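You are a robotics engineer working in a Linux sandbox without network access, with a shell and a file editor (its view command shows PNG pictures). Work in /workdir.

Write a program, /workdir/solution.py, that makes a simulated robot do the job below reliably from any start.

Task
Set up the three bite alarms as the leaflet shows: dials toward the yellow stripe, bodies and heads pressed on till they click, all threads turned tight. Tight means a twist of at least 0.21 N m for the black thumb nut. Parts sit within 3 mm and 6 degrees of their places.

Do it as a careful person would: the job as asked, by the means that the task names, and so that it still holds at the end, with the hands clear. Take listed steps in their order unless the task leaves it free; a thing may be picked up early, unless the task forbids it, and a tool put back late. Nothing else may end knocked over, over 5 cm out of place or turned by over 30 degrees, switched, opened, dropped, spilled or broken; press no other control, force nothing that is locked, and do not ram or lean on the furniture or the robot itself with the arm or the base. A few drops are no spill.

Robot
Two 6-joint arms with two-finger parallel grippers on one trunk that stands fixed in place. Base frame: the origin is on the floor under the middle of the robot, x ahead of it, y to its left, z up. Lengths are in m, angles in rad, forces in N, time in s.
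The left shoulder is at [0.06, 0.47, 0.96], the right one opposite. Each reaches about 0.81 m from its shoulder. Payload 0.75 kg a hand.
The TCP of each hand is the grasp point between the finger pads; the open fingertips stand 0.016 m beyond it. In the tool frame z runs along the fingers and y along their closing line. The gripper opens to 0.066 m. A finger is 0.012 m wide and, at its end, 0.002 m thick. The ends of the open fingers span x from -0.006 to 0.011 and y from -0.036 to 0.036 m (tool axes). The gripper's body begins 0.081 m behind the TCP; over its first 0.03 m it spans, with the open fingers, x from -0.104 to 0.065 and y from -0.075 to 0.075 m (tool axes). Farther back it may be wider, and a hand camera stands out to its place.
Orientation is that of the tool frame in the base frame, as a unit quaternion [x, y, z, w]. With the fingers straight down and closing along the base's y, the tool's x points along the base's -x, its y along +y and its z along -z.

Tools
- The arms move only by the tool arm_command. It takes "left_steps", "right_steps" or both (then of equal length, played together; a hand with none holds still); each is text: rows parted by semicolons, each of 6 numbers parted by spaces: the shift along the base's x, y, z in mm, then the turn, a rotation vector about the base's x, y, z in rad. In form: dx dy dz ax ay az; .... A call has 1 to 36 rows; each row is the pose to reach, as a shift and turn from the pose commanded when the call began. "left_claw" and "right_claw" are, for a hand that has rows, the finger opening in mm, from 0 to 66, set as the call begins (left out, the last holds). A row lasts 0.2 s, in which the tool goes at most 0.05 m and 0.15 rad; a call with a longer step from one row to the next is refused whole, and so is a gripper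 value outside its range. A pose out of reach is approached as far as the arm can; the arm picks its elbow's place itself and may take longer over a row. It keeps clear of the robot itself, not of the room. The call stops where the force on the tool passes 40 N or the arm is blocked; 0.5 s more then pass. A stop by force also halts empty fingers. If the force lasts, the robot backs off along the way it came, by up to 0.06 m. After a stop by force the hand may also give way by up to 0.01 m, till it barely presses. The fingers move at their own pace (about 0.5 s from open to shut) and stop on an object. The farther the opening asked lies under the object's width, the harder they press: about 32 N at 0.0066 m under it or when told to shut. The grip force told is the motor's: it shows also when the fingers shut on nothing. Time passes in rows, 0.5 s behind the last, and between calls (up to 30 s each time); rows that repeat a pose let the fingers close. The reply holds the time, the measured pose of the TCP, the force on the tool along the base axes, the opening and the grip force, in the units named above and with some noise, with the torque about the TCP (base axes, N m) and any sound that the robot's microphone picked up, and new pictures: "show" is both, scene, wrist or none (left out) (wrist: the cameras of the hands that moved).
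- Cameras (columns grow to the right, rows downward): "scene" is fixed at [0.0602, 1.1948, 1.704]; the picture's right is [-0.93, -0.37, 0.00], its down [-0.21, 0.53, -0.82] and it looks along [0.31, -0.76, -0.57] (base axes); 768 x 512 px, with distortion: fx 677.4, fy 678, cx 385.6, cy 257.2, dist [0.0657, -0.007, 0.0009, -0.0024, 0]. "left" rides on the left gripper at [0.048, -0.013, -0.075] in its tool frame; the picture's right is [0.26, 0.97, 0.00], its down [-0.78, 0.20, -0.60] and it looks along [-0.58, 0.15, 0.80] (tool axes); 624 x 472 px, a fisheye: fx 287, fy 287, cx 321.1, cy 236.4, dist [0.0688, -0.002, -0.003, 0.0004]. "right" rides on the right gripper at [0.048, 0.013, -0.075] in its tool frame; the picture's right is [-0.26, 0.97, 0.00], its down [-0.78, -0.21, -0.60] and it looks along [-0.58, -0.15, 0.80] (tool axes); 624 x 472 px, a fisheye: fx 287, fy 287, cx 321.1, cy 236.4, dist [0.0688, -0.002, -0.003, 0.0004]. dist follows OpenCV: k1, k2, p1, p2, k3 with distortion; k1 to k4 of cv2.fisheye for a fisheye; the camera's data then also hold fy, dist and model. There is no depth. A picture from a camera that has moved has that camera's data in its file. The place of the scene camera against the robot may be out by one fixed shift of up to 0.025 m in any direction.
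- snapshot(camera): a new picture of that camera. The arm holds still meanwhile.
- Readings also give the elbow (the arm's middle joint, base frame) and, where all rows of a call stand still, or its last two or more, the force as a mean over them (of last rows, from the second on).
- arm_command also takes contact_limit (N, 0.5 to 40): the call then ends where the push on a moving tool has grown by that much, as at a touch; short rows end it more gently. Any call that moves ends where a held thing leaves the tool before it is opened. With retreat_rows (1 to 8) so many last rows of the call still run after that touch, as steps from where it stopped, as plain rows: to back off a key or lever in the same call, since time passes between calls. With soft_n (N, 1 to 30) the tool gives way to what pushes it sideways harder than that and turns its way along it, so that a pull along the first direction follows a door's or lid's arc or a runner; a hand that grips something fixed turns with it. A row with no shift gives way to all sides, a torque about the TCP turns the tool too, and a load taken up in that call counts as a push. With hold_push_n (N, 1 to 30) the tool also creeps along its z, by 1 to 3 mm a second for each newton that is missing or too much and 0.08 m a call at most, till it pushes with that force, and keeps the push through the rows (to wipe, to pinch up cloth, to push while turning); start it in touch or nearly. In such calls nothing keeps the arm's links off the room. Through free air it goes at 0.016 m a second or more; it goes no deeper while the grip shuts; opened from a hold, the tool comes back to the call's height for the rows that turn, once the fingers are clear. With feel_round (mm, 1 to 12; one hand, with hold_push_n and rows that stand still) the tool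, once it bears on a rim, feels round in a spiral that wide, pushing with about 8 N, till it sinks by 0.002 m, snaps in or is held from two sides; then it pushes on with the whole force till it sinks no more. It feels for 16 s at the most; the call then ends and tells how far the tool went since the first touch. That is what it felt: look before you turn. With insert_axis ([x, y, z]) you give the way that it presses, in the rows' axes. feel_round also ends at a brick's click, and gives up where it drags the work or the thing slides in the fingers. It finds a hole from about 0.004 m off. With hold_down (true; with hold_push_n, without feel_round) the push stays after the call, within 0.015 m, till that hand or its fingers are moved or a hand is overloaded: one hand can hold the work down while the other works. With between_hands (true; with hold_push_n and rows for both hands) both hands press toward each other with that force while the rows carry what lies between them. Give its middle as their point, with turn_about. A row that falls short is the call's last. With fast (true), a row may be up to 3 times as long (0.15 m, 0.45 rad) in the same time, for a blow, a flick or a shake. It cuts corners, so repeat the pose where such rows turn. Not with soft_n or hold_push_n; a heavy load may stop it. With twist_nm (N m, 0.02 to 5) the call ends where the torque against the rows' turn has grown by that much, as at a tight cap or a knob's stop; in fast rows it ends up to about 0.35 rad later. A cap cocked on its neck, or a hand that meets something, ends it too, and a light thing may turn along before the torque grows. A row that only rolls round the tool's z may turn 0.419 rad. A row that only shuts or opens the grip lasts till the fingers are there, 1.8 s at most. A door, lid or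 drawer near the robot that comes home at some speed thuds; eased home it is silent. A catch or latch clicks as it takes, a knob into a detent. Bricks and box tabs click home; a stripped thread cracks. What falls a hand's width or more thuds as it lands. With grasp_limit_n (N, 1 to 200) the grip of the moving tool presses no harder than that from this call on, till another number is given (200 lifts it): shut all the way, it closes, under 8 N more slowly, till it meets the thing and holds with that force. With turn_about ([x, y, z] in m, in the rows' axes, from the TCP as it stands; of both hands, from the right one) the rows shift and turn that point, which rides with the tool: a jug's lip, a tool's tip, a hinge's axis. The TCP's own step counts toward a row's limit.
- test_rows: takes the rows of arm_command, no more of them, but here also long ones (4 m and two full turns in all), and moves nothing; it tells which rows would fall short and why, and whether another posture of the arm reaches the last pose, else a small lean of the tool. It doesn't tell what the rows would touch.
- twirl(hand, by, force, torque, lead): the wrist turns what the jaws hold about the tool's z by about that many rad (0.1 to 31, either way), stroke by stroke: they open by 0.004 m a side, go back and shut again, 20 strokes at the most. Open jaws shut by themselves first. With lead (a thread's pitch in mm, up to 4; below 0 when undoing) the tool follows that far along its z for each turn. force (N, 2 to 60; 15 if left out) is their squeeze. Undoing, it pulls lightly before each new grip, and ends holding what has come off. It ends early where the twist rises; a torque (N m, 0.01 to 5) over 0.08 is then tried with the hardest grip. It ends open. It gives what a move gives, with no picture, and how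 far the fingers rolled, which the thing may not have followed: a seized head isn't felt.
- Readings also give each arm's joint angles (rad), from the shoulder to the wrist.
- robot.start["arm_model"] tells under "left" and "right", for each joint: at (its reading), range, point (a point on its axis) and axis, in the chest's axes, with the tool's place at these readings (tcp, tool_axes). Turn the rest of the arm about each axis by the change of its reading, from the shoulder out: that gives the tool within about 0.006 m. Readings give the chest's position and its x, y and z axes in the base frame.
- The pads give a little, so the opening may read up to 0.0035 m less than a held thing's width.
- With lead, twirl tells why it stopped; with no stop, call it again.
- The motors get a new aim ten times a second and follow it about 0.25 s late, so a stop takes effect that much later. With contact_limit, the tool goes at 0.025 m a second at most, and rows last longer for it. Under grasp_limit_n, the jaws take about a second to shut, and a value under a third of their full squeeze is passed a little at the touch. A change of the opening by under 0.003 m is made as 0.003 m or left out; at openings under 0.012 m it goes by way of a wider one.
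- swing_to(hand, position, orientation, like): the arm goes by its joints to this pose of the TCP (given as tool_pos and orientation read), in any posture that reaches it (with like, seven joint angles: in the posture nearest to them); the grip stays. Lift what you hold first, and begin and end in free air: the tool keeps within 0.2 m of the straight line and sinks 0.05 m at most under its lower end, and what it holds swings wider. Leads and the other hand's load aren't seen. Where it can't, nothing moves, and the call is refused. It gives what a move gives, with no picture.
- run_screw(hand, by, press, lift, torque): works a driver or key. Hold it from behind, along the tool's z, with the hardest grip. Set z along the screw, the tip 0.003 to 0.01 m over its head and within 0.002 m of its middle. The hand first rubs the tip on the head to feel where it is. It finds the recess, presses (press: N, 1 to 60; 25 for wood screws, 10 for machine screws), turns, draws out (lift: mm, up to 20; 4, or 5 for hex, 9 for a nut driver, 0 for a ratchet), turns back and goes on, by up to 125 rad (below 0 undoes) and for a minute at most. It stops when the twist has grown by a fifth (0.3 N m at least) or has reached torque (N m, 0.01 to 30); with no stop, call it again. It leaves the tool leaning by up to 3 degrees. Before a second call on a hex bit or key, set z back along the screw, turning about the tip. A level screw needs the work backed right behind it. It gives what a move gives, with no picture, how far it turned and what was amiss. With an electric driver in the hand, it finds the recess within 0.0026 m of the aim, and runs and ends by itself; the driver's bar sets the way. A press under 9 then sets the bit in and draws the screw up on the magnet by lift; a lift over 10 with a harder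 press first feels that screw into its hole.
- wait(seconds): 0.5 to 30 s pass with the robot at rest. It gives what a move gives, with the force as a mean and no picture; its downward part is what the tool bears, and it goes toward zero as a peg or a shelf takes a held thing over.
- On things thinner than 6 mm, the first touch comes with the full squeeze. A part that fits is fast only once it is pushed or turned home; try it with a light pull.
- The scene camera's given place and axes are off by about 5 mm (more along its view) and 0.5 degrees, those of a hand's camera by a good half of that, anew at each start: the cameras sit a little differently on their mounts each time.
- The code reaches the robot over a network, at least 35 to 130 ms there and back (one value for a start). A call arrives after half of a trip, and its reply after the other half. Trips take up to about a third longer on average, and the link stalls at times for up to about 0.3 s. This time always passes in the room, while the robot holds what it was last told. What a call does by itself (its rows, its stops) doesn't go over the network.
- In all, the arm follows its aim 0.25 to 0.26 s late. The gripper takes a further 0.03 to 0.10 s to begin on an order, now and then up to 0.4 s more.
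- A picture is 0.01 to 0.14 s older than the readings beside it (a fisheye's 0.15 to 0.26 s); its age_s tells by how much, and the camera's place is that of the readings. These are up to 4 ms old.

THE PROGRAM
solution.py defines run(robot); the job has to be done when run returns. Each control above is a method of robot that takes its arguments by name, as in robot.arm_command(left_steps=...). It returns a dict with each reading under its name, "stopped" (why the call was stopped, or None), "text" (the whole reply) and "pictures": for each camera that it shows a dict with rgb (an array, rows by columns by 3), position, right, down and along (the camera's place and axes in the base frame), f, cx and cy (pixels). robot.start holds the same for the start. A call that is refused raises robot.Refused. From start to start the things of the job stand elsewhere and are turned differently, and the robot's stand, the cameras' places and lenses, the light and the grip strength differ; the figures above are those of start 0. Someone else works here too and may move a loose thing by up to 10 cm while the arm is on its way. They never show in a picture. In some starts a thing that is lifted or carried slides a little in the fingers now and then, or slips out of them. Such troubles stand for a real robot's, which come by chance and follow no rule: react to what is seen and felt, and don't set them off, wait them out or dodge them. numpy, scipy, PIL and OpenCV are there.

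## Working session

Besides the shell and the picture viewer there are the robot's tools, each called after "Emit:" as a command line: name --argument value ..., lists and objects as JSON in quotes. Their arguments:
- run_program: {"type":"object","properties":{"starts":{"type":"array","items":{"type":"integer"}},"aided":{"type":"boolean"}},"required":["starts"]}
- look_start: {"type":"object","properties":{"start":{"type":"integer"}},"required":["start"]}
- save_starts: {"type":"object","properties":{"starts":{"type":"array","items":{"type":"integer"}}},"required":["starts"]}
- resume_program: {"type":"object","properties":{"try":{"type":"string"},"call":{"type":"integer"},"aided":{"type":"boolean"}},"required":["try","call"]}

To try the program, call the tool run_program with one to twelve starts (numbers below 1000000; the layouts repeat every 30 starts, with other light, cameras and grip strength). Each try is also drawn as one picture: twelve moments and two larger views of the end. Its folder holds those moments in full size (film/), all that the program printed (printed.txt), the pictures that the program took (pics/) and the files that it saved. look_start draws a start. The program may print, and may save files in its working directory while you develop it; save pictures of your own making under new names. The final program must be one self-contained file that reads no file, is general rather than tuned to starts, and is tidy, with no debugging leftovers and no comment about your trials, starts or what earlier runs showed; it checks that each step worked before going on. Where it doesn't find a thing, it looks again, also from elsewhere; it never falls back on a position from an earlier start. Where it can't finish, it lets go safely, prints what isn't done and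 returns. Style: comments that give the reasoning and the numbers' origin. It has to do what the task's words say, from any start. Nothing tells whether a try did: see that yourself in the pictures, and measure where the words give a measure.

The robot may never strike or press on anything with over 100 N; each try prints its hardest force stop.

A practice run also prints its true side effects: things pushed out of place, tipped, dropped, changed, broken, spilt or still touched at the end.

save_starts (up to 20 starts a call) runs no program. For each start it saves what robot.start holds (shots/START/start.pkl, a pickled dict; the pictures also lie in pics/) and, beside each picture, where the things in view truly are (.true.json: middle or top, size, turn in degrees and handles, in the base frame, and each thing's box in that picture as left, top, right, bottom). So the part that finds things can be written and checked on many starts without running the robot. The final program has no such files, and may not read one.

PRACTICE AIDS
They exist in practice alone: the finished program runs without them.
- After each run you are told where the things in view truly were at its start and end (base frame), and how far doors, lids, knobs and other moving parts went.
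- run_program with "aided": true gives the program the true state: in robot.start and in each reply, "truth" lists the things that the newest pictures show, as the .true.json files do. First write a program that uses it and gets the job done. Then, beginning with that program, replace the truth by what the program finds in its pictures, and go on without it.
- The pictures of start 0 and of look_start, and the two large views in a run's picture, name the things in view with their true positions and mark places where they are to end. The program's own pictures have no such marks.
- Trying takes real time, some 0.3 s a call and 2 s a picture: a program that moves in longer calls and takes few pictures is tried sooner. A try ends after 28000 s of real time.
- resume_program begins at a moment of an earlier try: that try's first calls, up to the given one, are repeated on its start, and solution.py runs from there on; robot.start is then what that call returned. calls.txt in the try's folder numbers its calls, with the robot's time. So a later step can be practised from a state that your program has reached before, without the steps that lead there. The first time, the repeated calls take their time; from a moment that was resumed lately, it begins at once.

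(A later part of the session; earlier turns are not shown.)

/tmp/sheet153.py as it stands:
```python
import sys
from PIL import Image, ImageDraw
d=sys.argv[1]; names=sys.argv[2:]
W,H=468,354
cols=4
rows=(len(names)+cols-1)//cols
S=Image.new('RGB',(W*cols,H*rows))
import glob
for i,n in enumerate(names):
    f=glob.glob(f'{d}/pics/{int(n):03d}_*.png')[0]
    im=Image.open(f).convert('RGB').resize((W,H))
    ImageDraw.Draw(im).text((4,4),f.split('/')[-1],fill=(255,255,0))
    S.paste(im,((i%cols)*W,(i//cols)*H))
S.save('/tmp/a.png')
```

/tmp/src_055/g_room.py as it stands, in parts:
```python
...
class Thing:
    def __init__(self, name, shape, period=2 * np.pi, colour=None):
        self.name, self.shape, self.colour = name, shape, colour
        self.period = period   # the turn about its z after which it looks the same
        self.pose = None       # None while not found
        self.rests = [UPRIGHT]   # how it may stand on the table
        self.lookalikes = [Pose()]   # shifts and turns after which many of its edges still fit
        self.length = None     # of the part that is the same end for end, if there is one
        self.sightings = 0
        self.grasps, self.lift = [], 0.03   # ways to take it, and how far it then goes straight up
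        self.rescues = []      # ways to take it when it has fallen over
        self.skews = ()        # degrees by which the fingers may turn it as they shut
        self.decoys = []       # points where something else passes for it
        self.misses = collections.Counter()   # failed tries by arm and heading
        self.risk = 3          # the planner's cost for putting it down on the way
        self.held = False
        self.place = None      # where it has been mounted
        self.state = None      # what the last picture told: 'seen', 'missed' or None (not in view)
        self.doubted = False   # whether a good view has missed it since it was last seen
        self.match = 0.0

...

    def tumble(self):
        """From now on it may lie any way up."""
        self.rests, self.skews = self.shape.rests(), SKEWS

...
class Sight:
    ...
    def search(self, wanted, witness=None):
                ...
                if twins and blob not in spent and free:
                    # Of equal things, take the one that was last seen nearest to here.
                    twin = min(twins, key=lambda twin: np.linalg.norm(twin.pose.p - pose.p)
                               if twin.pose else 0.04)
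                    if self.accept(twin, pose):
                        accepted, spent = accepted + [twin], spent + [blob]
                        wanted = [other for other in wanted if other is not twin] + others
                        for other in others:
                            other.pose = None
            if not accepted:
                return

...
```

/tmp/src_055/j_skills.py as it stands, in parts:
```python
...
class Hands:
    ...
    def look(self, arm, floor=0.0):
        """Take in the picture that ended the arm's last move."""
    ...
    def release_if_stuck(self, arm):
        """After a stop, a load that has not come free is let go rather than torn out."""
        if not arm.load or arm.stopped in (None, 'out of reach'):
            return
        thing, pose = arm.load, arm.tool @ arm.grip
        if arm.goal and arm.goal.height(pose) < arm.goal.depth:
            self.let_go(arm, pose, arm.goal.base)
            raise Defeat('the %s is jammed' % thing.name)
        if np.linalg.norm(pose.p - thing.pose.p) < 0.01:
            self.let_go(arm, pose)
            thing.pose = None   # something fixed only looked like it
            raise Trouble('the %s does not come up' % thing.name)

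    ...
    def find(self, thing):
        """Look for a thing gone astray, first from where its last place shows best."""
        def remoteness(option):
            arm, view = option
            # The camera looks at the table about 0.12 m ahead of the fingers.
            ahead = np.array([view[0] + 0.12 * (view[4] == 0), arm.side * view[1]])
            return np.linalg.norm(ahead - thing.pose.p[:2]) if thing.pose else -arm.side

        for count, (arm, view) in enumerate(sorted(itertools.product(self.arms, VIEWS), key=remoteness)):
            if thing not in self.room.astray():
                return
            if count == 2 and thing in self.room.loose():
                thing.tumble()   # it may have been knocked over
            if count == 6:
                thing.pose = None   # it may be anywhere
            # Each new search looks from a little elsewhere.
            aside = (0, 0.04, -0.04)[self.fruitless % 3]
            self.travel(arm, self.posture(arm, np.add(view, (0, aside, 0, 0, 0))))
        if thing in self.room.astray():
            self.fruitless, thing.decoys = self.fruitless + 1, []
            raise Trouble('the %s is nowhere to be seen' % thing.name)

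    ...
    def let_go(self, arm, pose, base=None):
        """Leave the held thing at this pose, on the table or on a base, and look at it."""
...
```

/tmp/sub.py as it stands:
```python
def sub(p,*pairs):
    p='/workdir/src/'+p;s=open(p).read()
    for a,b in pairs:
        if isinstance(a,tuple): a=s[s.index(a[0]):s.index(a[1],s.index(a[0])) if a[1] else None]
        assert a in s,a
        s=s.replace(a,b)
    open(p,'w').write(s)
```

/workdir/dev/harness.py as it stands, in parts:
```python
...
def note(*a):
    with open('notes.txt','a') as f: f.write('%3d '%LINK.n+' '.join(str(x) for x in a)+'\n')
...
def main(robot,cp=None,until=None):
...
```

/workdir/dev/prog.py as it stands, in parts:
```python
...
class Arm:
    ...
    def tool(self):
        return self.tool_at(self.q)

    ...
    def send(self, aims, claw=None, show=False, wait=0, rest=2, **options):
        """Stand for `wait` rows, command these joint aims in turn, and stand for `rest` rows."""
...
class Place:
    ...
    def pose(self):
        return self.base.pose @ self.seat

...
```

Emit:
run_program --starts '[200,201,202,203,204,205,206,207,208,209]'

```text
start 200: the program ran to its end; ended at 1655 s after 486 calls; force stops 0; side effects: none; picture: runs/055_start200/film.png
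truly, at the start (base frame, m): square post middle [0.61, -0.218, 0.81], turned -90.0 degrees; square post middle [0.61, -0.282, 0.81], turned -90.0 degrees; buzz bar middle [0.438, 0.055, 0.754], turned -113.0 degrees; alarm battery middle [0.394, -0.302, 0.764], turned -82.0 degrees; alarm battery middle [0.647, -0.334, 0.764], turned -114.0 degrees; alarm battery middle [0.571, -0.369, 0.764], turned -74.0 degrees; black thumb nut middle [0.564, -0.137, 0.748], turned -76.0 degrees; black thumb nut middle [0.383, -0.164, 0.748], turned -96.0 degrees; red alarm body middle [0.412, 0.366, 0.773], turned -124.0 degrees; red alarm head middle [0.511, 0.37, 0.77], turned -116.0 degrees; green alarm body middle [0.474, 0.452, 0.773], turned -97.0 degrees; green alarm head middle [0.592, 0.222, 0.77], turned -113.0 degrees; blue alarm body middle [0.499, 0.298, 0.773], turned -126.0 degrees; blue alarm head middle [0.597, 0.409, 0.77], turned -85.0 degrees
truly, at the end (base frame, m): square post middle [0.59, -0.02, 0.812], turned 179.0 degrees; square post middle [0.59, 0.12, 0.812], turned -2.0 degrees; buzz bar middle [0.59, 0.051, 0.862], turned -90.0 degrees; black thumb nut middle [0.59, 0.12, 0.87], turned -28.0 degrees; black thumb nut middle [0.59, -0.02, 0.87], turned -44.0 degrees; red alarm body middle [0.59, 0.191, 0.895], turned -90.0 degrees; red alarm head middle [0.59, 0.191, 0.954], turned -90.0 degrees; green alarm body middle [0.59, 0.051, 0.895], turned -91.0 degrees; green alarm head middle [0.59, 0.051, 0.954], turned -91.0 degrees; blue alarm body middle [0.59, -0.089, 0.895], turned -89.0 degrees; blue alarm head middle [0.59, -0.089, 0.954], turned -90.0 degrees

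start 201: the program ran to its end; ended at 1695 s after 498 calls; force stops 0; side effects: none; picture: runs/055_start201/film.png
truly, at the start (base frame, m): square post middle [0.61, -0.218, 0.81], turned -90.0 degrees; square post middle [0.61, -0.282, 0.81], turned -90.0 degrees; buzz bar middle [0.439, 0.004, 0.754], turned -109.0 degrees; alarm battery middle [0.42, -0.312, 0.764], turned -67.0 degrees; alarm battery middle [0.441, -0.389, 0.764], turned -112.0 degrees; alarm battery middle [0.715, -0.28, 0.764], turned -92.0 degrees; black thumb nut middle [0.578, -0.166, 0.748], turned -85.0 degrees; black thumb nut middle [0.504, -0.326, 0.748], turned -64.0 degrees; red alarm body middle [0.454, 0.364, 0.773], turned -107.0 degrees; red alarm head middle [0.499, 0.462, 0.77], turned -99.0 degrees; green alarm body middle [0.357, 0.453, 0.773], turned -74.0 degrees; green alarm head middle [0.578, 0.233, 0.77], turned -78.0 degrees; blue alarm body middle [0.477, 0.247, 0.773], turned -106.0 degrees; blue alarm head middle [0.548, 0.35, 0.77], turned -124.0 degrees; leaflet middle [0.743, 0.49, 0.873], turned -88.0 degrees
truly, at the end (base frame, m): square post middle [0.59, -0.02, 0.812], turned 178.0 degrees; square post middle [0.59, 0.12, 0.812], turned -2.0 degrees; buzz bar middle [0.59, 0.05, 0.862], turned -90.0 degrees; black thumb nut middle [0.59, -0.02, 0.87], turned -72.0 degrees; black thumb nut middle [0.59, 0.12, 0.87], turned -2.0 degrees; red alarm body middle [0.59, 0.19, 0.895], turned -90.0 degrees; red alarm head middle [0.59, 0.19, 0.954], turned -90.0 degrees; green alarm body middle [0.59, 0.05, 0.895], turned -90.0 degrees; green alarm head middle [0.59, 0.05, 0.954], turned -90.0 degrees; blue alarm body middle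 [0.59, -0.09, 0.895], turned -90.0 degrees; blue alarm head middle [0.59, -0.09, 0.954], turned -90.0 degrees

start 202: the program ran to its end; ended at 1957 s after 571 calls; force stops 2, the hardest at 40 N; side effects: none; picture: runs/055_start202/film.png
truly, at the start (base frame, m): square post middle [0.61, -0.218, 0.81], turned -90.0 degrees; square post middle [0.61, -0.282, 0.81], turned -90.0 degrees; buzz bar middle [0.474, 0.072, 0.754], turned -72.0 degrees; alarm battery middle [0.406, -0.327, 0.764], turned -117.0 degrees; alarm battery middle [0.669, -0.394, 0.764], turned -79.0 degrees; alarm battery middle [0.613, -0.413, 0.764], turned -105.0 degrees; black thumb nut middle [0.545, -0.152, 0.748], turned -61.0 degrees; black thumb nut middle [0.459, -0.283, 0.748], turned -115.0 degrees; red alarm body middle [0.434, 0.397, 0.773], turned -117.0 degrees; red alarm head middle [0.518, 0.484, 0.77], turned -86.0 degrees; green alarm body middle [0.356, 0.43, 0.773], turned -114.0 degrees; green alarm head middle [0.589, 0.214, 0.77], turned -85.0 degrees; blue alarm body middle [0.521, 0.333, 0.773], turned -87.0 degrees; blue alarm head middle [0.502, 0.396, 0.77], turned -85.0 degrees
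truly, at the end (base frame, m): square post middle [0.59, -0.02, 0.812], turned 178.0 degrees; square post middle [0.59, 0.12, 0.812], turned -2.0 degrees; buzz bar middle [0.589, 0.05, 0.862], turned -90.0 degrees; black thumb nut middle [0.59, 0.12, 0.87], turned -87.0 degrees; black thumb nut middle [0.59, -0.02, 0.87], turned -31.0 degrees; red alarm body middle [0.59, 0.19, 0.895], turned -90.0 degrees; red alarm head middle [0.59, 0.19, 0.954], turned -90.0 degrees; green alarm body middle [0.589, 0.05, 0.895], turned -90.0 degrees; green alarm head middle [0.589, 0.05, 0.954], turned -90.0 degrees; blue alarm body middle [0.589, -0.09, 0.895], turned -89.0 degrees; blue alarm head middle [0.589, -0.09, 0.954], turned -90.0 degrees
green body: the green body is not where it was

start 203: the program ran to its end; ended at 1630 s after 466 calls; force stops 0; side effects: none; picture: runs/055_start203/film.png
truly, at the start (base frame, m): square post middle [0.61, -0.218, 0.81], turned -90.0 degrees; square post middle [0.61, -0.282, 0.81], turned -90.0 degrees; buzz bar middle [0.464, 0.014, 0.754], turned -106.0 degrees; alarm battery middle [0.477, -0.327, 0.764], turned -89.0 degrees; alarm battery middle [0.523, -0.311, 0.764], turned -80.0 degrees; alarm battery middle [0.674, -0.366, 0.764], turned -85.0 degrees; black thumb nut middle [0.515, -0.192, 0.748], turned -106.0 degrees; black thumb nut middle [0.354, -0.149, 0.748], turned -119.0 degrees; red alarm body middle [0.402, 0.392, 0.773], turned -96.0 degrees; red alarm head middle [0.526, 0.461, 0.77], turned -93.0 degrees; green alarm body middle [0.508, 0.379, 0.773], turned -68.0 degrees; green alarm head middle [0.461, 0.243, 0.77], turned -69.0 degrees; blue alarm body middle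 [0.382, 0.249, 0.773], turned -112.0 degrees; blue alarm head middle [0.598, 0.273, 0.77], turned -61.0 degrees
truly, at the end (base frame, m): square post middle [0.59, -0.02, 0.812], turned 178.0 degrees; square post middle [0.59, 0.12, 0.812], turned -1.0 degrees; buzz bar middle [0.589, 0.05, 0.862], turned -89.0 degrees; alarm battery middle [0.59, -0.09, 0.926], turned -89.0 degrees; black thumb nut middle [0.59, -0.02, 0.87], turned -49.0 degrees; black thumb nut middle [0.59, 0.12, 0.87], turned -141.0 degrees; red alarm body middle [0.588, 0.19, 0.895], turned -90.0 degrees; red alarm head middle [0.588, 0.19, 0.954], turned -89.0 degrees; green alarm body middle [0.589, 0.05, 0.895], turned -90.0 degrees; green alarm head middle [0.589, 0.05, 0.954], turned -89.0 degrees; blue alarm body middle [0.591, -0.09, 0.895], turned -89.0 degrees; blue alarm head middle [0.591, -0.09, 0.954], turned -89.0 degrees

start 204: the program ran to its end; ended at 1824 s after 500 calls; force stops 0; side effects: none; picture: runs/055_start204/film.png
truly, at the start (base frame, m): square post middle [0.61, -0.218, 0.81], turned -90.0 degrees; square post middle [0.61, -0.282, 0.81], turned -90.0 degrees; buzz bar middle [0.452, 0.066, 0.754], turned -107.0 degrees; alarm battery middle [0.572, -0.318, 0.764], turned -113.0 degrees; alarm battery middle [0.521, -0.293, 0.764], turned -80.0 degrees; alarm battery middle [0.605, -0.418, 0.764], turned -61.0 degrees; black thumb nut middle [0.39, -0.164, 0.748], turned -87.0 degrees; black thumb nut middle [0.377, -0.286, 0.748], turned -110.0 degrees; red alarm body middle [0.358, 0.281, 0.773], turned -108.0 degrees; red alarm head middle [0.572, 0.452, 0.77], turned -94.0 degrees; green alarm body middle [0.468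, 0.446, 0.773], turned -96.0 degrees; green alarm head middle [0.629, 0.301, 0.77], turned -101.0 degrees; blue alarm body middle [0.494, 0.326, 0.773], turned -120.0 degrees; blue alarm head middle [0.629, 0.428, 0.77], turned -103.0 degrees
truly, at the end (base frame, m): square post middle [0.59, -0.02, 0.812], turned 178.0 degrees; square post middle [0.59, 0.12, 0.812], turned -2.0 degrees; buzz bar middle [0.59, 0.05, 0.862], turned -91.0 degrees; alarm battery middle [0.589, -0.09, 0.926], turned -90.0 degrees; black thumb nut middle [0.59, 0.12, 0.87], turned -23.0 degrees; black thumb nut middle [0.59, -0.02, 0.87], turned -27.0 degrees; red alarm body middle [0.592, 0.19, 0.895], turned -91.0 degrees; red alarm head middle [0.592, 0.19, 0.954], turned -90.0 degrees; green alarm body middle [0.59, 0.05, 0.895], turned -91.0 degrees; green alarm head middle [0.591, 0.05, 0.954], turned -91.0 degrees; blue alarm body middle [0.589, -0.09, 0.895], turned -90.0 degrees; blue alarm head middle [0.589, -0.09, 0.954], turned -90.0 degrees
red head: the red head is not where it was

start 205: the program ran to its end; ended at 1814 s after 508 calls; force stops 0; side effects: none; picture: runs/055_start205/film.png
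truly, at the start (base frame, m): square post middle [0.61, -0.218, 0.81], turned -90.0 degrees; square post middle [0.61, -0.282, 0.81], turned -90.0 degrees; buzz bar middle [0.42, 0.064, 0.754], turned -79.0 degrees; alarm battery middle [0.464, -0.34, 0.764], turned -61.0 degrees; alarm battery middle [0.421, -0.378, 0.764], turned -92.0 degrees; alarm battery middle [0.73, -0.398, 0.764], turned -128.0 degrees; black thumb nut middle [0.495, -0.159, 0.748], turned -65.0 degrees; black thumb nut middle [0.529, -0.324, 0.748], turned -52.0 degrees; red alarm body middle [0.402, 0.331, 0.773], turned -101.0 degrees; red alarm head middle [0.469, 0.492, 0.77], turned -78.0 degrees; green alarm body middle [0.46, 0.408, 0.773], turned -53.0 degrees; green alarm head middle [0.642, 0.285, 0.77], turned -65.0 degrees; blue alarm body middle [0.568, 0.234, 0.773], turned -91.0 degrees; blue alarm head middle [0.507, 0.324, 0.77], turned -126.0 degrees
truly, at the end (base frame, m): square post middle [0.59, -0.02, 0.812], turned 179.0 degrees; square post middle [0.59, 0.12, 0.812], turned -2.0 degrees; buzz bar middle [0.591, 0.05, 0.862], turned -90.0 degrees; black thumb nut middle [0.59, -0.02, 0.87], turned -3.0 degrees; black thumb nut middle [0.59, 0.12, 0.87], turned -8.0 degrees; red alarm body middle [0.592, 0.19, 0.895], turned -90.0 degrees; red alarm head middle [0.592, 0.19, 0.954], turned -90.0 degrees; green alarm body middle [0.591, 0.05, 0.895], turned -90.0 degrees; green alarm head middle [0.591, 0.05, 0.954], turned -91.0 degrees; blue alarm body middle [0.59, -0.09, 0.895], turned -90.0 degrees; blue alarm head middle [0.59, -0.09, 0.954], turned -90.0 degrees

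start 206: the program ran to its end; ended at 245 s after 68 calls; force stops 1, the hardest at 40 N; side effects: none; picture: runs/055_start206/film.png
truly, at the start (base frame, m): square post middle [0.61, -0.218, 0.81], turned -90.0 degrees; square post middle [0.61, -0.282, 0.81], turned -90.0 degrees; buzz bar middle [0.453, 0.06, 0.754], turned -79.0 degrees; alarm battery middle [0.493, -0.36, 0.764], turned -73.0 degrees; alarm battery middle [0.541, -0.302, 0.764], turned -64.0 degrees; alarm battery middle [0.657, -0.342, 0.764], turned -110.0 degrees; black thumb nut middle [0.446, -0.214, 0.748], turned -88.0 degrees; black thumb nut middle [0.452, -0.275, 0.748], turned -75.0 degrees; red alarm body middle [0.405, 0.359, 0.773], turned -87.0 degrees; red alarm head middle [0.648, 0.497, 0.77], turned -125.0 degrees; green alarm body middle [0.488, 0.444, 0.773], turned -72.0 degrees; green alarm head middle [0.588, 0.238, 0.77], turned -70.0 degrees; blue alarm body middle [0.332, 0.179, 0.773], turned -94.0 degrees; blue alarm head middle [0.575, 0.391, 0.77], turned -86.0 degrees
truly, at the end (base frame, m): square post middle [0.61, -0.218, 0.81], turned -90.0 degrees; square post middle [0.59, 0.12, 0.812], turned 0.0 degrees; buzz bar middle [0.453, 0.06, 0.754], turned -79.0 degrees; alarm battery middle [0.493, -0.36, 0.764], turned -73.0 degrees; alarm battery middle [0.541, -0.302, 0.764], turned -64.0 degrees; alarm battery middle [0.657, -0.342, 0.764], turned -110.0 degrees; black thumb nut middle [0.446, -0.214, 0.748], turned -88.0 degrees; black thumb nut middle [0.452, -0.275, 0.748], turned -75.0 degrees; red alarm body middle [0.405, 0.359, 0.773], turned -87.0 degrees; red alarm head middle [0.648, 0.497, 0.77], turned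 -125.0 degrees; green alarm body middle [0.488, 0.444, 0.773], turned -72.0 degrees; green alarm head middle [0.478, 0.299, 0.77], turned -63.0 degrees; blue alarm body middle [0.332, 0.179, 0.773], turned -94.0 degrees; blue alarm head middle [0.575, 0.391, 0.77], turned -86.0 degrees
right post: the post does not come up
Not done: matmul: Input operand 0 does not have enough dimensions (has 0, gufunc core with signature (n?,k),(k,m?)->(n?,m?) requires 1).  Not mounted: bar, red body, green body, blue body, red head, green head, blue head, post, battery, battery, battery, nut, nut.

start 207: the program ran to its end; ended at 1933 s after 561 calls; force stops 0; side effects: none; picture: runs/055_start207/film.png
truly, at the start (base frame, m): square post middle [0.61, -0.218, 0.81], turned -90.0 degrees; square post middle [0.61, -0.282, 0.81], turned -90.0 degrees; buzz bar middle [0.441, 0.054, 0.754], turned -72.0 degrees; alarm battery middle [0.416, -0.27, 0.764], turned -121.0 degrees; alarm battery middle [0.564, -0.315, 0.764], turned -68.0 degrees; alarm battery middle [0.74, -0.264, 0.764], turned -129.0 degrees; black thumb nut middle [0.481, -0.198, 0.748], turned -98.0 degrees; black thumb nut middle [0.349, -0.165, 0.748], turned -53.0 degrees; red alarm body middle [0.506, 0.371, 0.773], turned -106.0 degrees; red alarm head middle [0.539, 0.506, 0.77], turned -119.0 degrees; green alarm body middle [0.341, 0.334, 0.773], turned -80.0 degrees; green alarm head middle [0.466, 0.275, 0.77], turned -115.0 degrees; blue alarm body middle [0.584, 0.213, 0.773], turned -99.0 degrees; blue alarm head middle [0.575, 0.347, 0.77], turned -77.0 degrees
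truly, at the end (base frame, m): square post middle [0.59, -0.02, 0.812], turned -91.0 degrees; square post middle [0.59, 0.12, 0.812], turned -1.0 degrees; buzz bar middle [0.59, 0.049, 0.862], turned -90.0 degrees; alarm battery middle [0.589, -0.091, 0.926], turned -90.0 degrees; black thumb nut middle [0.59, -0.02, 0.87], turned -61.0 degrees; black thumb nut middle [0.59, 0.12, 0.87], turned -47.0 degrees; red alarm body middle [0.591, 0.189, 0.895], turned -90.0 degrees; red alarm head middle [0.591, 0.189, 0.954], turned -91.0 degrees; green alarm body middle [0.59, 0.049, 0.895], turned -91.0 degrees; green alarm head middle [0.59, 0.049, 0.954], turned -91.0 degrees; blue alarm body middle [0.589, -0.091, 0.895], turned -90.0 degrees; blue alarm head middle [0.589, -0.091, 0.954], turned -90.0 degrees
green body: the green body slipped out of the fingers

start 208: the program ran to its end; ended at 2134 s after 591 calls; force stops 1, the hardest at 40 N; side effects: none; picture: runs/055_start208/film.png
truly, at the start (base frame, m): square post middle [0.61, -0.218, 0.81], turned -90.0 degrees; square post middle [0.61, -0.282, 0.81], turned -90.0 degrees; buzz bar middle [0.409, 0.031, 0.754], turned -71.0 degrees; alarm battery middle [0.417, -0.28, 0.764], turned -110.0 degrees; alarm battery middle [0.513, -0.3, 0.764], turned -111.0 degrees; alarm battery middle [0.516, -0.404, 0.764], turned -69.0 degrees; black thumb nut middle [0.519, -0.116, 0.748], turned -126.0 degrees; black thumb nut middle [0.54, -0.225, 0.748], turned -79.0 degrees; red alarm body middle [0.384, 0.276, 0.773], turned -109.0 degrees; red alarm head middle [0.555, 0.498, 0.77], turned -89.0 degrees; green alarm body middle [0.432, 0.39, 0.773], turned -119.0 degrees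; green alarm head middle [0.552, 0.273, 0.77], turned -109.0 degrees; blue alarm body middle [0.473, 0.26, 0.773], turned -110.0 degrees; blue alarm head middle [0.512, 0.352, 0.77], turned -97.0 degrees
truly, at the end (base frame, m): square post middle [0.59, -0.02, 0.812], turned 178.0 degrees; square post middle [0.59, 0.12, 0.812], turned -2.0 degrees; buzz bar middle [0.59, 0.049, 0.862], turned -90.0 degrees; black thumb nut middle [0.59, -0.02, 0.87], turned -65.0 degrees; black thumb nut middle [0.59, 0.12, 0.87], turned -89.0 degrees; red alarm body middle [0.589, 0.189, 0.895], turned -90.0 degrees; red alarm head middle [0.589, 0.189, 0.954], turned -91.0 degrees; green alarm body middle [0.59, 0.049, 0.895], turned -90.0 degrees; green alarm head middle [0.59, 0.049, 0.954], turned -89.0 degrees; blue alarm body middle [0.59, -0.091, 0.895], turned -90.0 degrees; blue alarm head middle [0.59, -0.091, 0.954], turned -89.0 degrees
bar: the bar slipped out of the fingers
green battery: the battery slipped out of the fingers

start 209: the program ran to its end; ended at 1867 s after 519 calls; force stops 1, the hardest at 40 N; side effects: none; picture: runs/055_start209/film.png
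truly, at the start (base frame, m): square post middle [0.61, -0.218, 0.81], turned -90.0 degrees; square post middle [0.61, -0.282, 0.81], turned -90.0 degrees; buzz bar middle [0.502, 0.002, 0.754], turned -91.0 degrees; alarm battery middle [0.537, -0.303, 0.764], turned -72.0 degrees; alarm battery middle [0.417, -0.316, 0.764], turned -54.0 degrees; alarm battery middle [0.683, -0.354, 0.764], turned -129.0 degrees; black thumb nut middle [0.359, -0.145, 0.748], turned -52.0 degrees; black thumb nut middle [0.377, -0.198, 0.748], turned -86.0 degrees; red alarm body middle [0.404, 0.368, 0.773], turned -100.0 degrees; red alarm head middle [0.483, 0.368, 0.77], turned -82.0 degrees; green alarm body middle [0.501, 0.505, 0.773], turned -55.0 degrees; green alarm head middle [0.515, 0.258, 0.77], turned -60.0 degrees; blue alarm body middle [0.395, 0.266, 0.773], turned -62.0 degrees; blue alarm head middle [0.553, 0.357, 0.77], turned -95.0 degrees; leaflet middle [0.724, 0.446, 0.873], turned -95.0 degrees
truly, at the end (base frame, m): square post middle [0.59, -0.02, 0.812], turned 178.0 degrees; square post middle [0.59, 0.12, 0.812], turned -2.0 degrees; buzz bar middle [0.589, 0.049, 0.862], turned -90.0 degrees; black thumb nut middle [0.59, 0.12, 0.87], turned -16.0 degrees; black thumb nut middle [0.59, -0.02, 0.87], turned 8.0 degrees; red alarm body middle [0.589, 0.189, 0.895], turned -90.0 degrees; red alarm head middle [0.589, 0.189, 0.954], turned -91.0 degrees; green alarm body middle [0.589, 0.049, 0.895], turned -90.0 degrees; green alarm head middle [0.589, 0.049, 0.954], turned -90.0 degrees; blue alarm body middle [0.59, -0.091, 0.895], turned -89.0 degrees; blue alarm head middle [0.59, -0.091, 0.954], turned -89.0 degrees
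blue battery: the battery does not go in
```

```bash
cd /workdir; cmp solution.py runs/055_start206/solution.py && echo same; tail -12 runs/055_start206/calls.txt; ls runs/055_start206/pics | grep png | tail -12 | tr '\n' ' '; python /tmp/sheet153.py runs/055_start206 $(ls runs/055_start206/pics | grep png | tail -8 | cut -c1-3); cat /tmp/last.py
```

```text
same
57 217.6 s arm_command
58 219.3 s arm_command
59 221.0 s arm_command
60 223.1 s arm_command
61 224.8 s arm_command
62 225.6 s swing_to
63 225.7 s snapshot
64 227.1 s arm_command
65 229.9 s arm_command
66 234.5 s arm_command
67 239.7 s arm_command
68 245.2 s arm_command
072_left.png 073_left.png 074_left.png 076_left.png 079_right.png 080_right.png 081_right.png 082_right.png 085_right.png 087_right.png 089_right.png 091_left.png import sys,glob
from PIL import Image,ImageDraw
runs=sorted(glob.glob('runs/%s_start*'%sys.argv[1]));W,H=500,302
S=Image.new('RGB',(W*4,H*((len(runs)+3)//4)))
for i,r in enumerate(runs):
    f=sorted(glob.glob(r+'/pics/*t.png'),key=lambda f:int(f.split('/')[-1].split('_')[0]))[-1]
    im=Image.open(f).convert('RGB').rotate(180).crop((60,170,560,472));ImageDraw.Draw(im).text((4,4),r[5:]+' '+f.split('/')[-1]);S.paste(im,(W*(i%4),H*(i//4)))
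S.save('/tmp/a.png')
```

View /tmp/a.png

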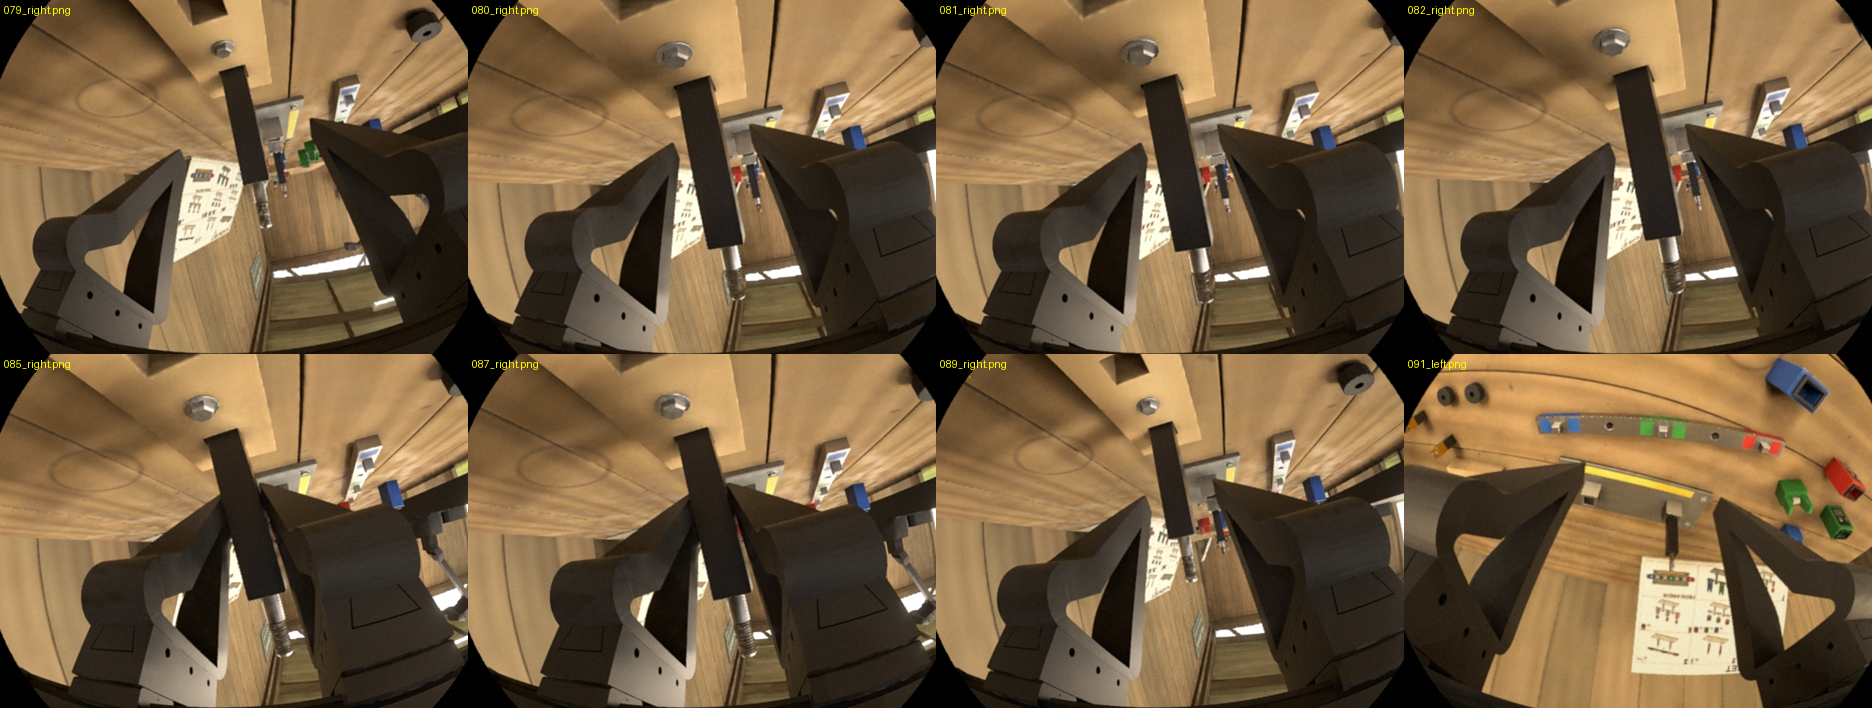

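```bash
cd /workdir; cat > /tmp/e6.py <<'EOF'
from sub import sub
sub('g_room.py',
("    def tumble(self):\n","    def forget(self):\n        self.pose = self.state = None\n\n    def tumble(self):\n"),
("                            other.pose = None\n","                            other.forget()\n"),
("        self.risk = 3 ","        self.snags = 0         # how often it did not come up\n        self.risk = 3 "))
sub('j_skills.py',
("""            self.let_go(arm, pose)
            thing.pose = None   # something fixed only looked like it
""","""            self.let_go(arm, thing.pose)
            thing.snags += 1
            # A part may bind once and come with a new grip; twice, something fixed may only look like it.
            if thing.snags % 2 == 0:
                thing.forget()
"""),
("                thing.pose = None   # it may be anywhere","                thing.forget()   # it may be anywhere"))
sub('z_job.py',("            thing.pose = None\n","            thing.forget()\n"))
EOF
PYTHONPATH=/tmp python /tmp/e6.py && python dev/build.py && awk 'length>110' dev/prog.py; diff /tmp/solution_055.py dev/prog.py
cat >> dev/fault.py <<'EOF'
def snag(times):
    g=Hands.move;count=[]
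    def move(H,arm,tool,**k):
        t=arm.load
        if t in H.room.posts and len(count)<times and np.linalg.norm((arm.tool@arm.grip).p-t.pose.p)<.01 and not k:
            count.append(1);note('FAULT stop on the lift')
            arm.send([arm.aim],show=True);arm.stopped='force';H.look(arm);return H.release_if_stuck(arm)
        return g(H,arm,tool,**k)
    Hands.move=move
EOF
cat > solution.py <<'EOF'
import sys;sys.path.insert(0,'/workdir/dev')
import harness, fault
def run(robot):
    fault.snag(2)
    harness.main(robot,None,'bar')
EOF
python /tmp/last.py 055
```

```text
921a922
>         self.snags = 0         # how often it did not come up
932a934,936
>     def forget(self):
>         self.pose = self.state = None
> 
1294c1298
<                             other.pose = None
---
>                             other.forget()
1804,1805c1808,1812
<             self.let_go(arm, pose)
<             thing.pose = None   # something fixed only looked like it
---
>             self.let_go(arm, thing.pose)
>             thing.snags += 1
>             # A part may bind once and come with a new grip; twice, something fixed may only look like it.
>             if thing.snags % 2 == 0:
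>                 thing.forget()
1836c1843
<                 thing.pose = None   # it may be anywhere
---
>                 thing.forget()   # it may be anywhere
2286c2293
<             thing.pose = None
---
>             thing.forget()
```

Emit:
run_program --starts '[206]' --aided true

```text
start 206: the program ran to its end; ended at 296 s after 82 calls; force stops 1, the hardest at 40 N; side effects: none; picture: runs/056_start206/film.png
truly, at the start (base frame, m): square post middle [0.61, -0.218, 0.81], turned -90.0 degrees; square post middle [0.61, -0.282, 0.81], turned -90.0 degrees; buzz bar middle [0.453, 0.06, 0.754], turned -79.0 degrees; alarm battery middle [0.493, -0.36, 0.764], turned -73.0 degrees; alarm battery middle [0.541, -0.302, 0.764], turned -64.0 degrees; alarm battery middle [0.657, -0.342, 0.764], turned -110.0 degrees; black thumb nut middle [0.446, -0.214, 0.748], turned -88.0 degrees; black thumb nut middle [0.452, -0.275, 0.748], turned -75.0 degrees; red alarm body middle [0.405, 0.359, 0.773], turned -87.0 degrees; red alarm head middle [0.648, 0.497, 0.77], turned -125.0 degrees; green alarm body middle [0.488, 0.444, 0.773], turned -72.0 degrees; green alarm head middle [0.588, 0.238, 0.77], turned -70.0 degrees; blue alarm body middle [0.332, 0.179, 0.773], turned -94.0 degrees; blue alarm head middle [0.575, 0.391, 0.77], turned -86.0 degrees
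truly, at the end (base frame, m): square post middle [0.59, 0.119, 0.812], turned 0.0 degrees; square post middle [0.59, -0.02, 0.812], turned -179.0 degrees; buzz bar middle [0.453, 0.06, 0.754], turned -79.0 degrees; alarm battery middle [0.493, -0.36, 0.764], turned -73.0 degrees; alarm battery middle [0.541, -0.302, 0.764], turned -64.0 degrees; alarm battery middle [0.657, -0.342, 0.764], turned -110.0 degrees; black thumb nut middle [0.446, -0.214, 0.748], turned -88.0 degrees; black thumb nut middle [0.452, -0.275, 0.748], turned -75.0 degrees; red alarm body middle [0.405, 0.359, 0.773], turned -87.0 degrees; red alarm head middle [0.648, 0.497, 0.77], turned -125.0 degrees; green alarm body middle [0.488, 0.444, 0.773], turned -72.0 degrees; green alarm head middle [0.476, 0.299, 0.77], turned -64.0 degrees; blue alarm body middle [0.332, 0.179, 0.773], turned -94.0 degrees; blue alarm head middle [0.575, 0.391, 0.77], turned -86.0 degrees
left post: the post does not come up
left post: the post does not come up
```

```bash
cd /workdir; cp dev/prog.py solution.py; d=$(ls -d runs/05[6-9]_start206 | tail -1); grep -v "ORIENT" $d/notes.txt | cut -c1-150
```

```text
  2 == survey clock 4 real 3 wait 3
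 13 == making way clock 58 real 69 wait 45
 13 take green head left -90 10 26 [592. 241.  -0.]
 15   doubt bar 0.28
 18   took gap 30.9 [-0.7  0.2 -0.8  0.2  0.8 -0.2] m0.72
 22   put [480. 300.   0.] [-1.3  2.9  0.   0.  -0.   0.3] seen 0.75
 22 == left post clock 86 real 107 wait 75
 22 take post right 0 15 85 [ 610. -281.    6.]
 26 FAULT stop on the lift
 29 PRINT left post: the post does not come up
 29 take post right 0 15 85 [ 612. -282.    6.]
 32 FAULT stop on the lift
 35 PRINT left post: the post does not come up
 35 take post right 0 20 85 [ 613. -216.    6.]
 37   doubt battery 0.22
 39   took gap 15.3 [ 0.6 -0.7 -2.9  0.7 -0.4  1. ] m0.79
 43   put [380. -50.   0.] [-1.1  0.9 -0.  -0.1  0.   0.5] seen 0.81
 43 take post left -90 30 60 [379. -49.  -0.]
 49   SLID [ 1.3  1.7 -0.5 -3.   0.6 -5. ] gap 15.3 seen 0.61
 49   took gap 15.3 [ 1.1  1.9  0.8 -3.   0.3 -5. ] m0.61
 52   enter peck [-0.6  1.6 31.9  0.1  0.  -2.2] F [-5.9  4.5  9.1] m0.64 base seen 0.64 TRUE [-2. -0. 32.] err [ 1.  2. -0.] t0
 53   enter peck [ 1.8  1.  30.5  0.3 -0.4  1.4] F [ 2.6 -1.1  6.4] m0.57 base seen 0.64 TRUE [ 0. -0. 30.] err [1. 1. 1.] t0
 57   SLID [ 2.2 -1.6 -2.2  0.1 -3.8  1.3] gap 15.5 seen 0.59
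 57   enter feel [-3.1 -0.5 24.4 -0.  -5.2  0.3] F [-2.9  1.3 -2.9] m0.59 base seen 0.65 TRUE [-8. -1. 25.] err [-1.  0. -1.] t8
 58   enter peck [ 1.6  1.  32.3 -0.3 -1.8 -1.7] F [-2.   0.7  8.5] m0.74 base seen 0.70 TRUE [ 1.  1. 32.] err [-1.  0.  0.] t2
 62   enter feel [-0.  -0.3 -0.4 -0.6  0.3  1.1] F [-8.1  5.5 -2. ] m0.65 base seen 0.64 TRUE [ 1. -0.  1.] err [-1.  0. -1.] t2
 63   seat [-0.3  0.1  0.8 -0.2  0.4 -0.3] F [ 2.1 -2.3  9.2] m0.70 base seen 0.66 TRUE [ 1. -0.  0.] err [-1.  0.  1.] t1
 64   seat [-0.7  0.1  0.4 -0.1  0.   0. ] F [ 1.9 -1.1 14.9] m0.69 base seen 0.66 TRUE [ 0. -0.  0.] err [-1.  0.  0.] t0
 66   left [ 0.2  0.1  0.5  0.5 -0.5  2.1] seen 0.82
 66 == right post clock 238 real 302 wait 251
 66 take post right 90 55 60 [ 613. -282.    0.]
 71   SLID [-5.6 -0.4 -3.1  1.6  0.2  0.4] gap 15.3 seen 0.84
 71   took gap 15.3 [-6.1 -1.  -4.7  1.6  0.3  0.4] m0.84
 73   enter peck [ 0.7 -0.1 30.3  0.3  0.2  0.7] F [-5.5 -7.8  7.2] m0.88 base seen 0.81 TRUE [ 1. -1. 30.] err [-0.  1.  0.] t1
 74   enter peck [ 0.3 -0.2 30.5  0.8 -0.3 -0.6] F [-4.8 -9.1  7.3] m0.86 base seen 0.78 TRUE [-1. -1. 30.] err [ 1. -0.  0.] t1
 76 STOP stopped in row 3 (right hand): the force on the tool passed its limit at 40 N (the readings are from after the stop); the commanded pose is n
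 78   enter feel [ 3.  -0.4  0.6 -0.5 -0.4 -1.1] F [-2.5  1.2 -1.1] m0.84 base seen 0.74 TRUE [1. 0. 0.] err [2. 0. 1.] t2
 79   seat [ 2.8 -0.4  0.6  0.  -0.8  0. ] F [10.9 13.3  7.9] m0.86 base seen 0.77 TRUE [1. 0. 0.] err [ 1. -0.  1.] t1
 80   seat [ 2.1 -0.4  0.3  0.2 -1.1  0.3] F [11.2 14.4 12.2] m0.86 base seen 0.77 TRUE [ 0. -1.  0.] err [1. 0. 0.] t0
 82   left [ 0.3 -0.2 -0.1  0.   0.7  0.8] seen 0.94
 82 == end clock 296 real 382 wait 326
```

View /tmp/a.png

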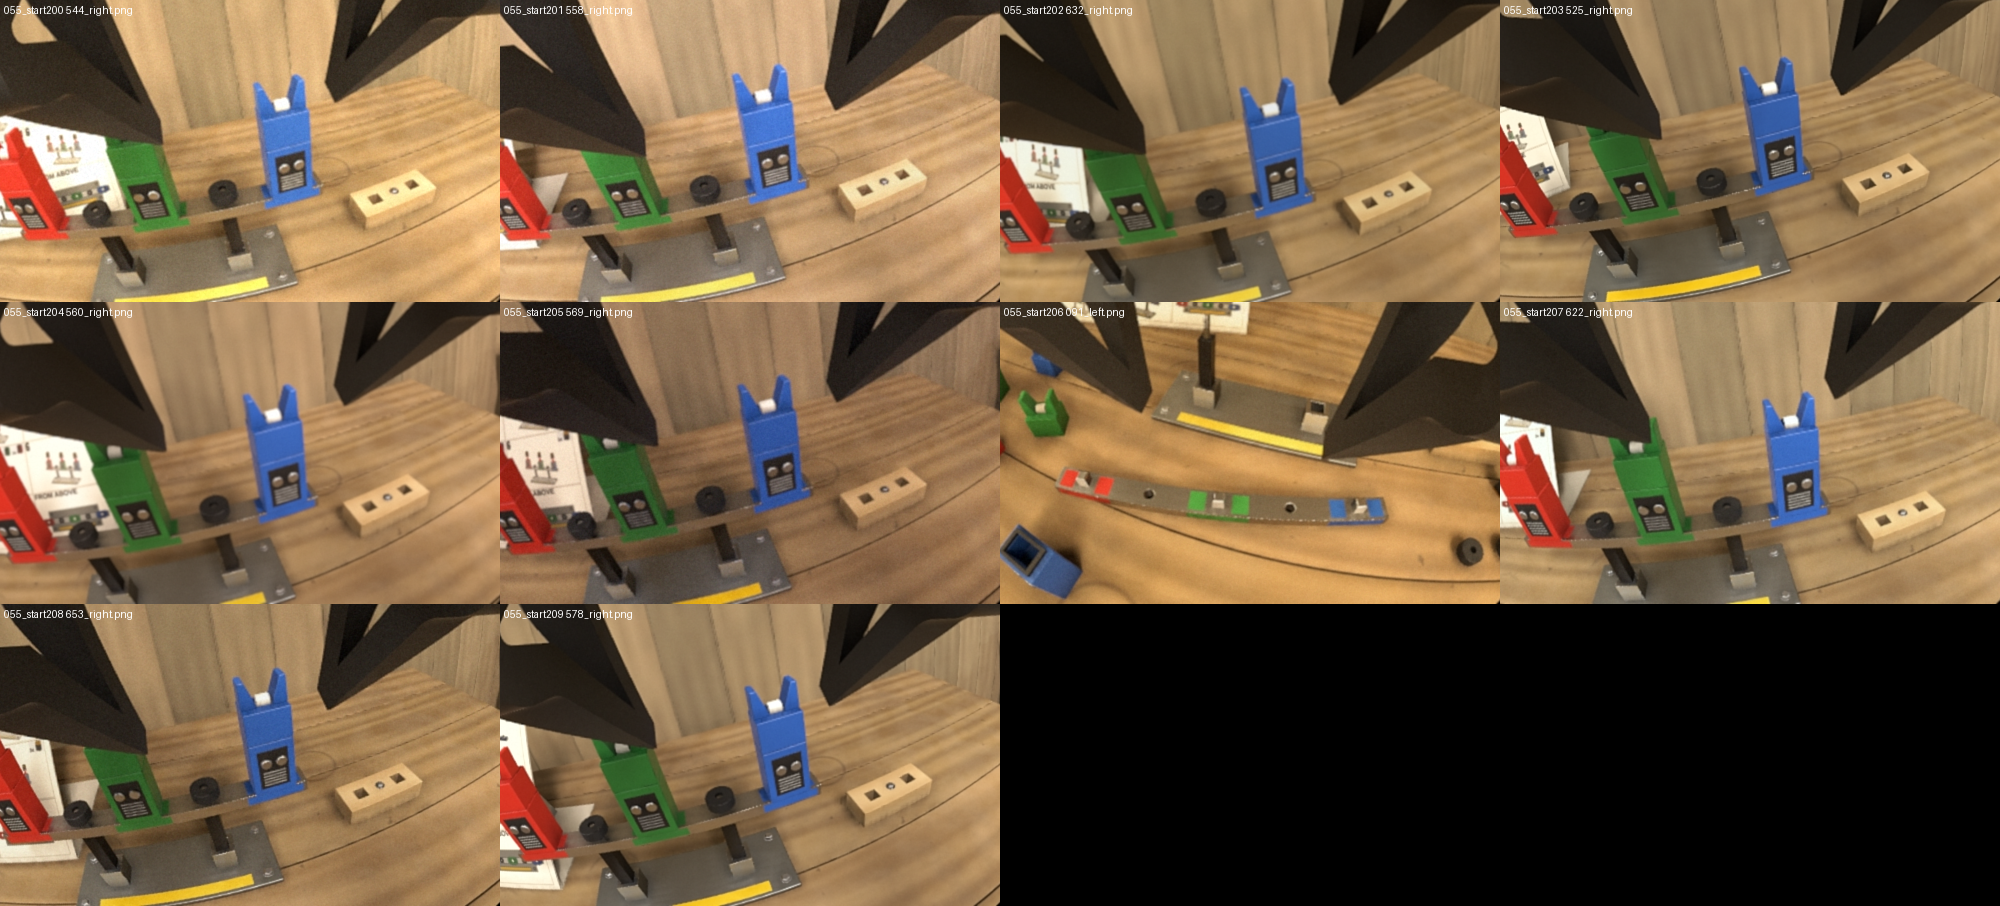

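```bash
cd /workdir; cmp solution.py dev/prog.py && echo "solution.py = tested source"; python -c "
import solution; print(solution.run)"; grep -n "open(\|pickle\|truth\|sys\.\|harness\|start [0-9]" solution.py; awk 'length>110' solution.py | wc -l; diff /tmp/solution_055.py solution.py | grep -c '^[<>]'
```

```text
solution.py = tested source
<function run at 0x7fae4235a160>
0
17
```

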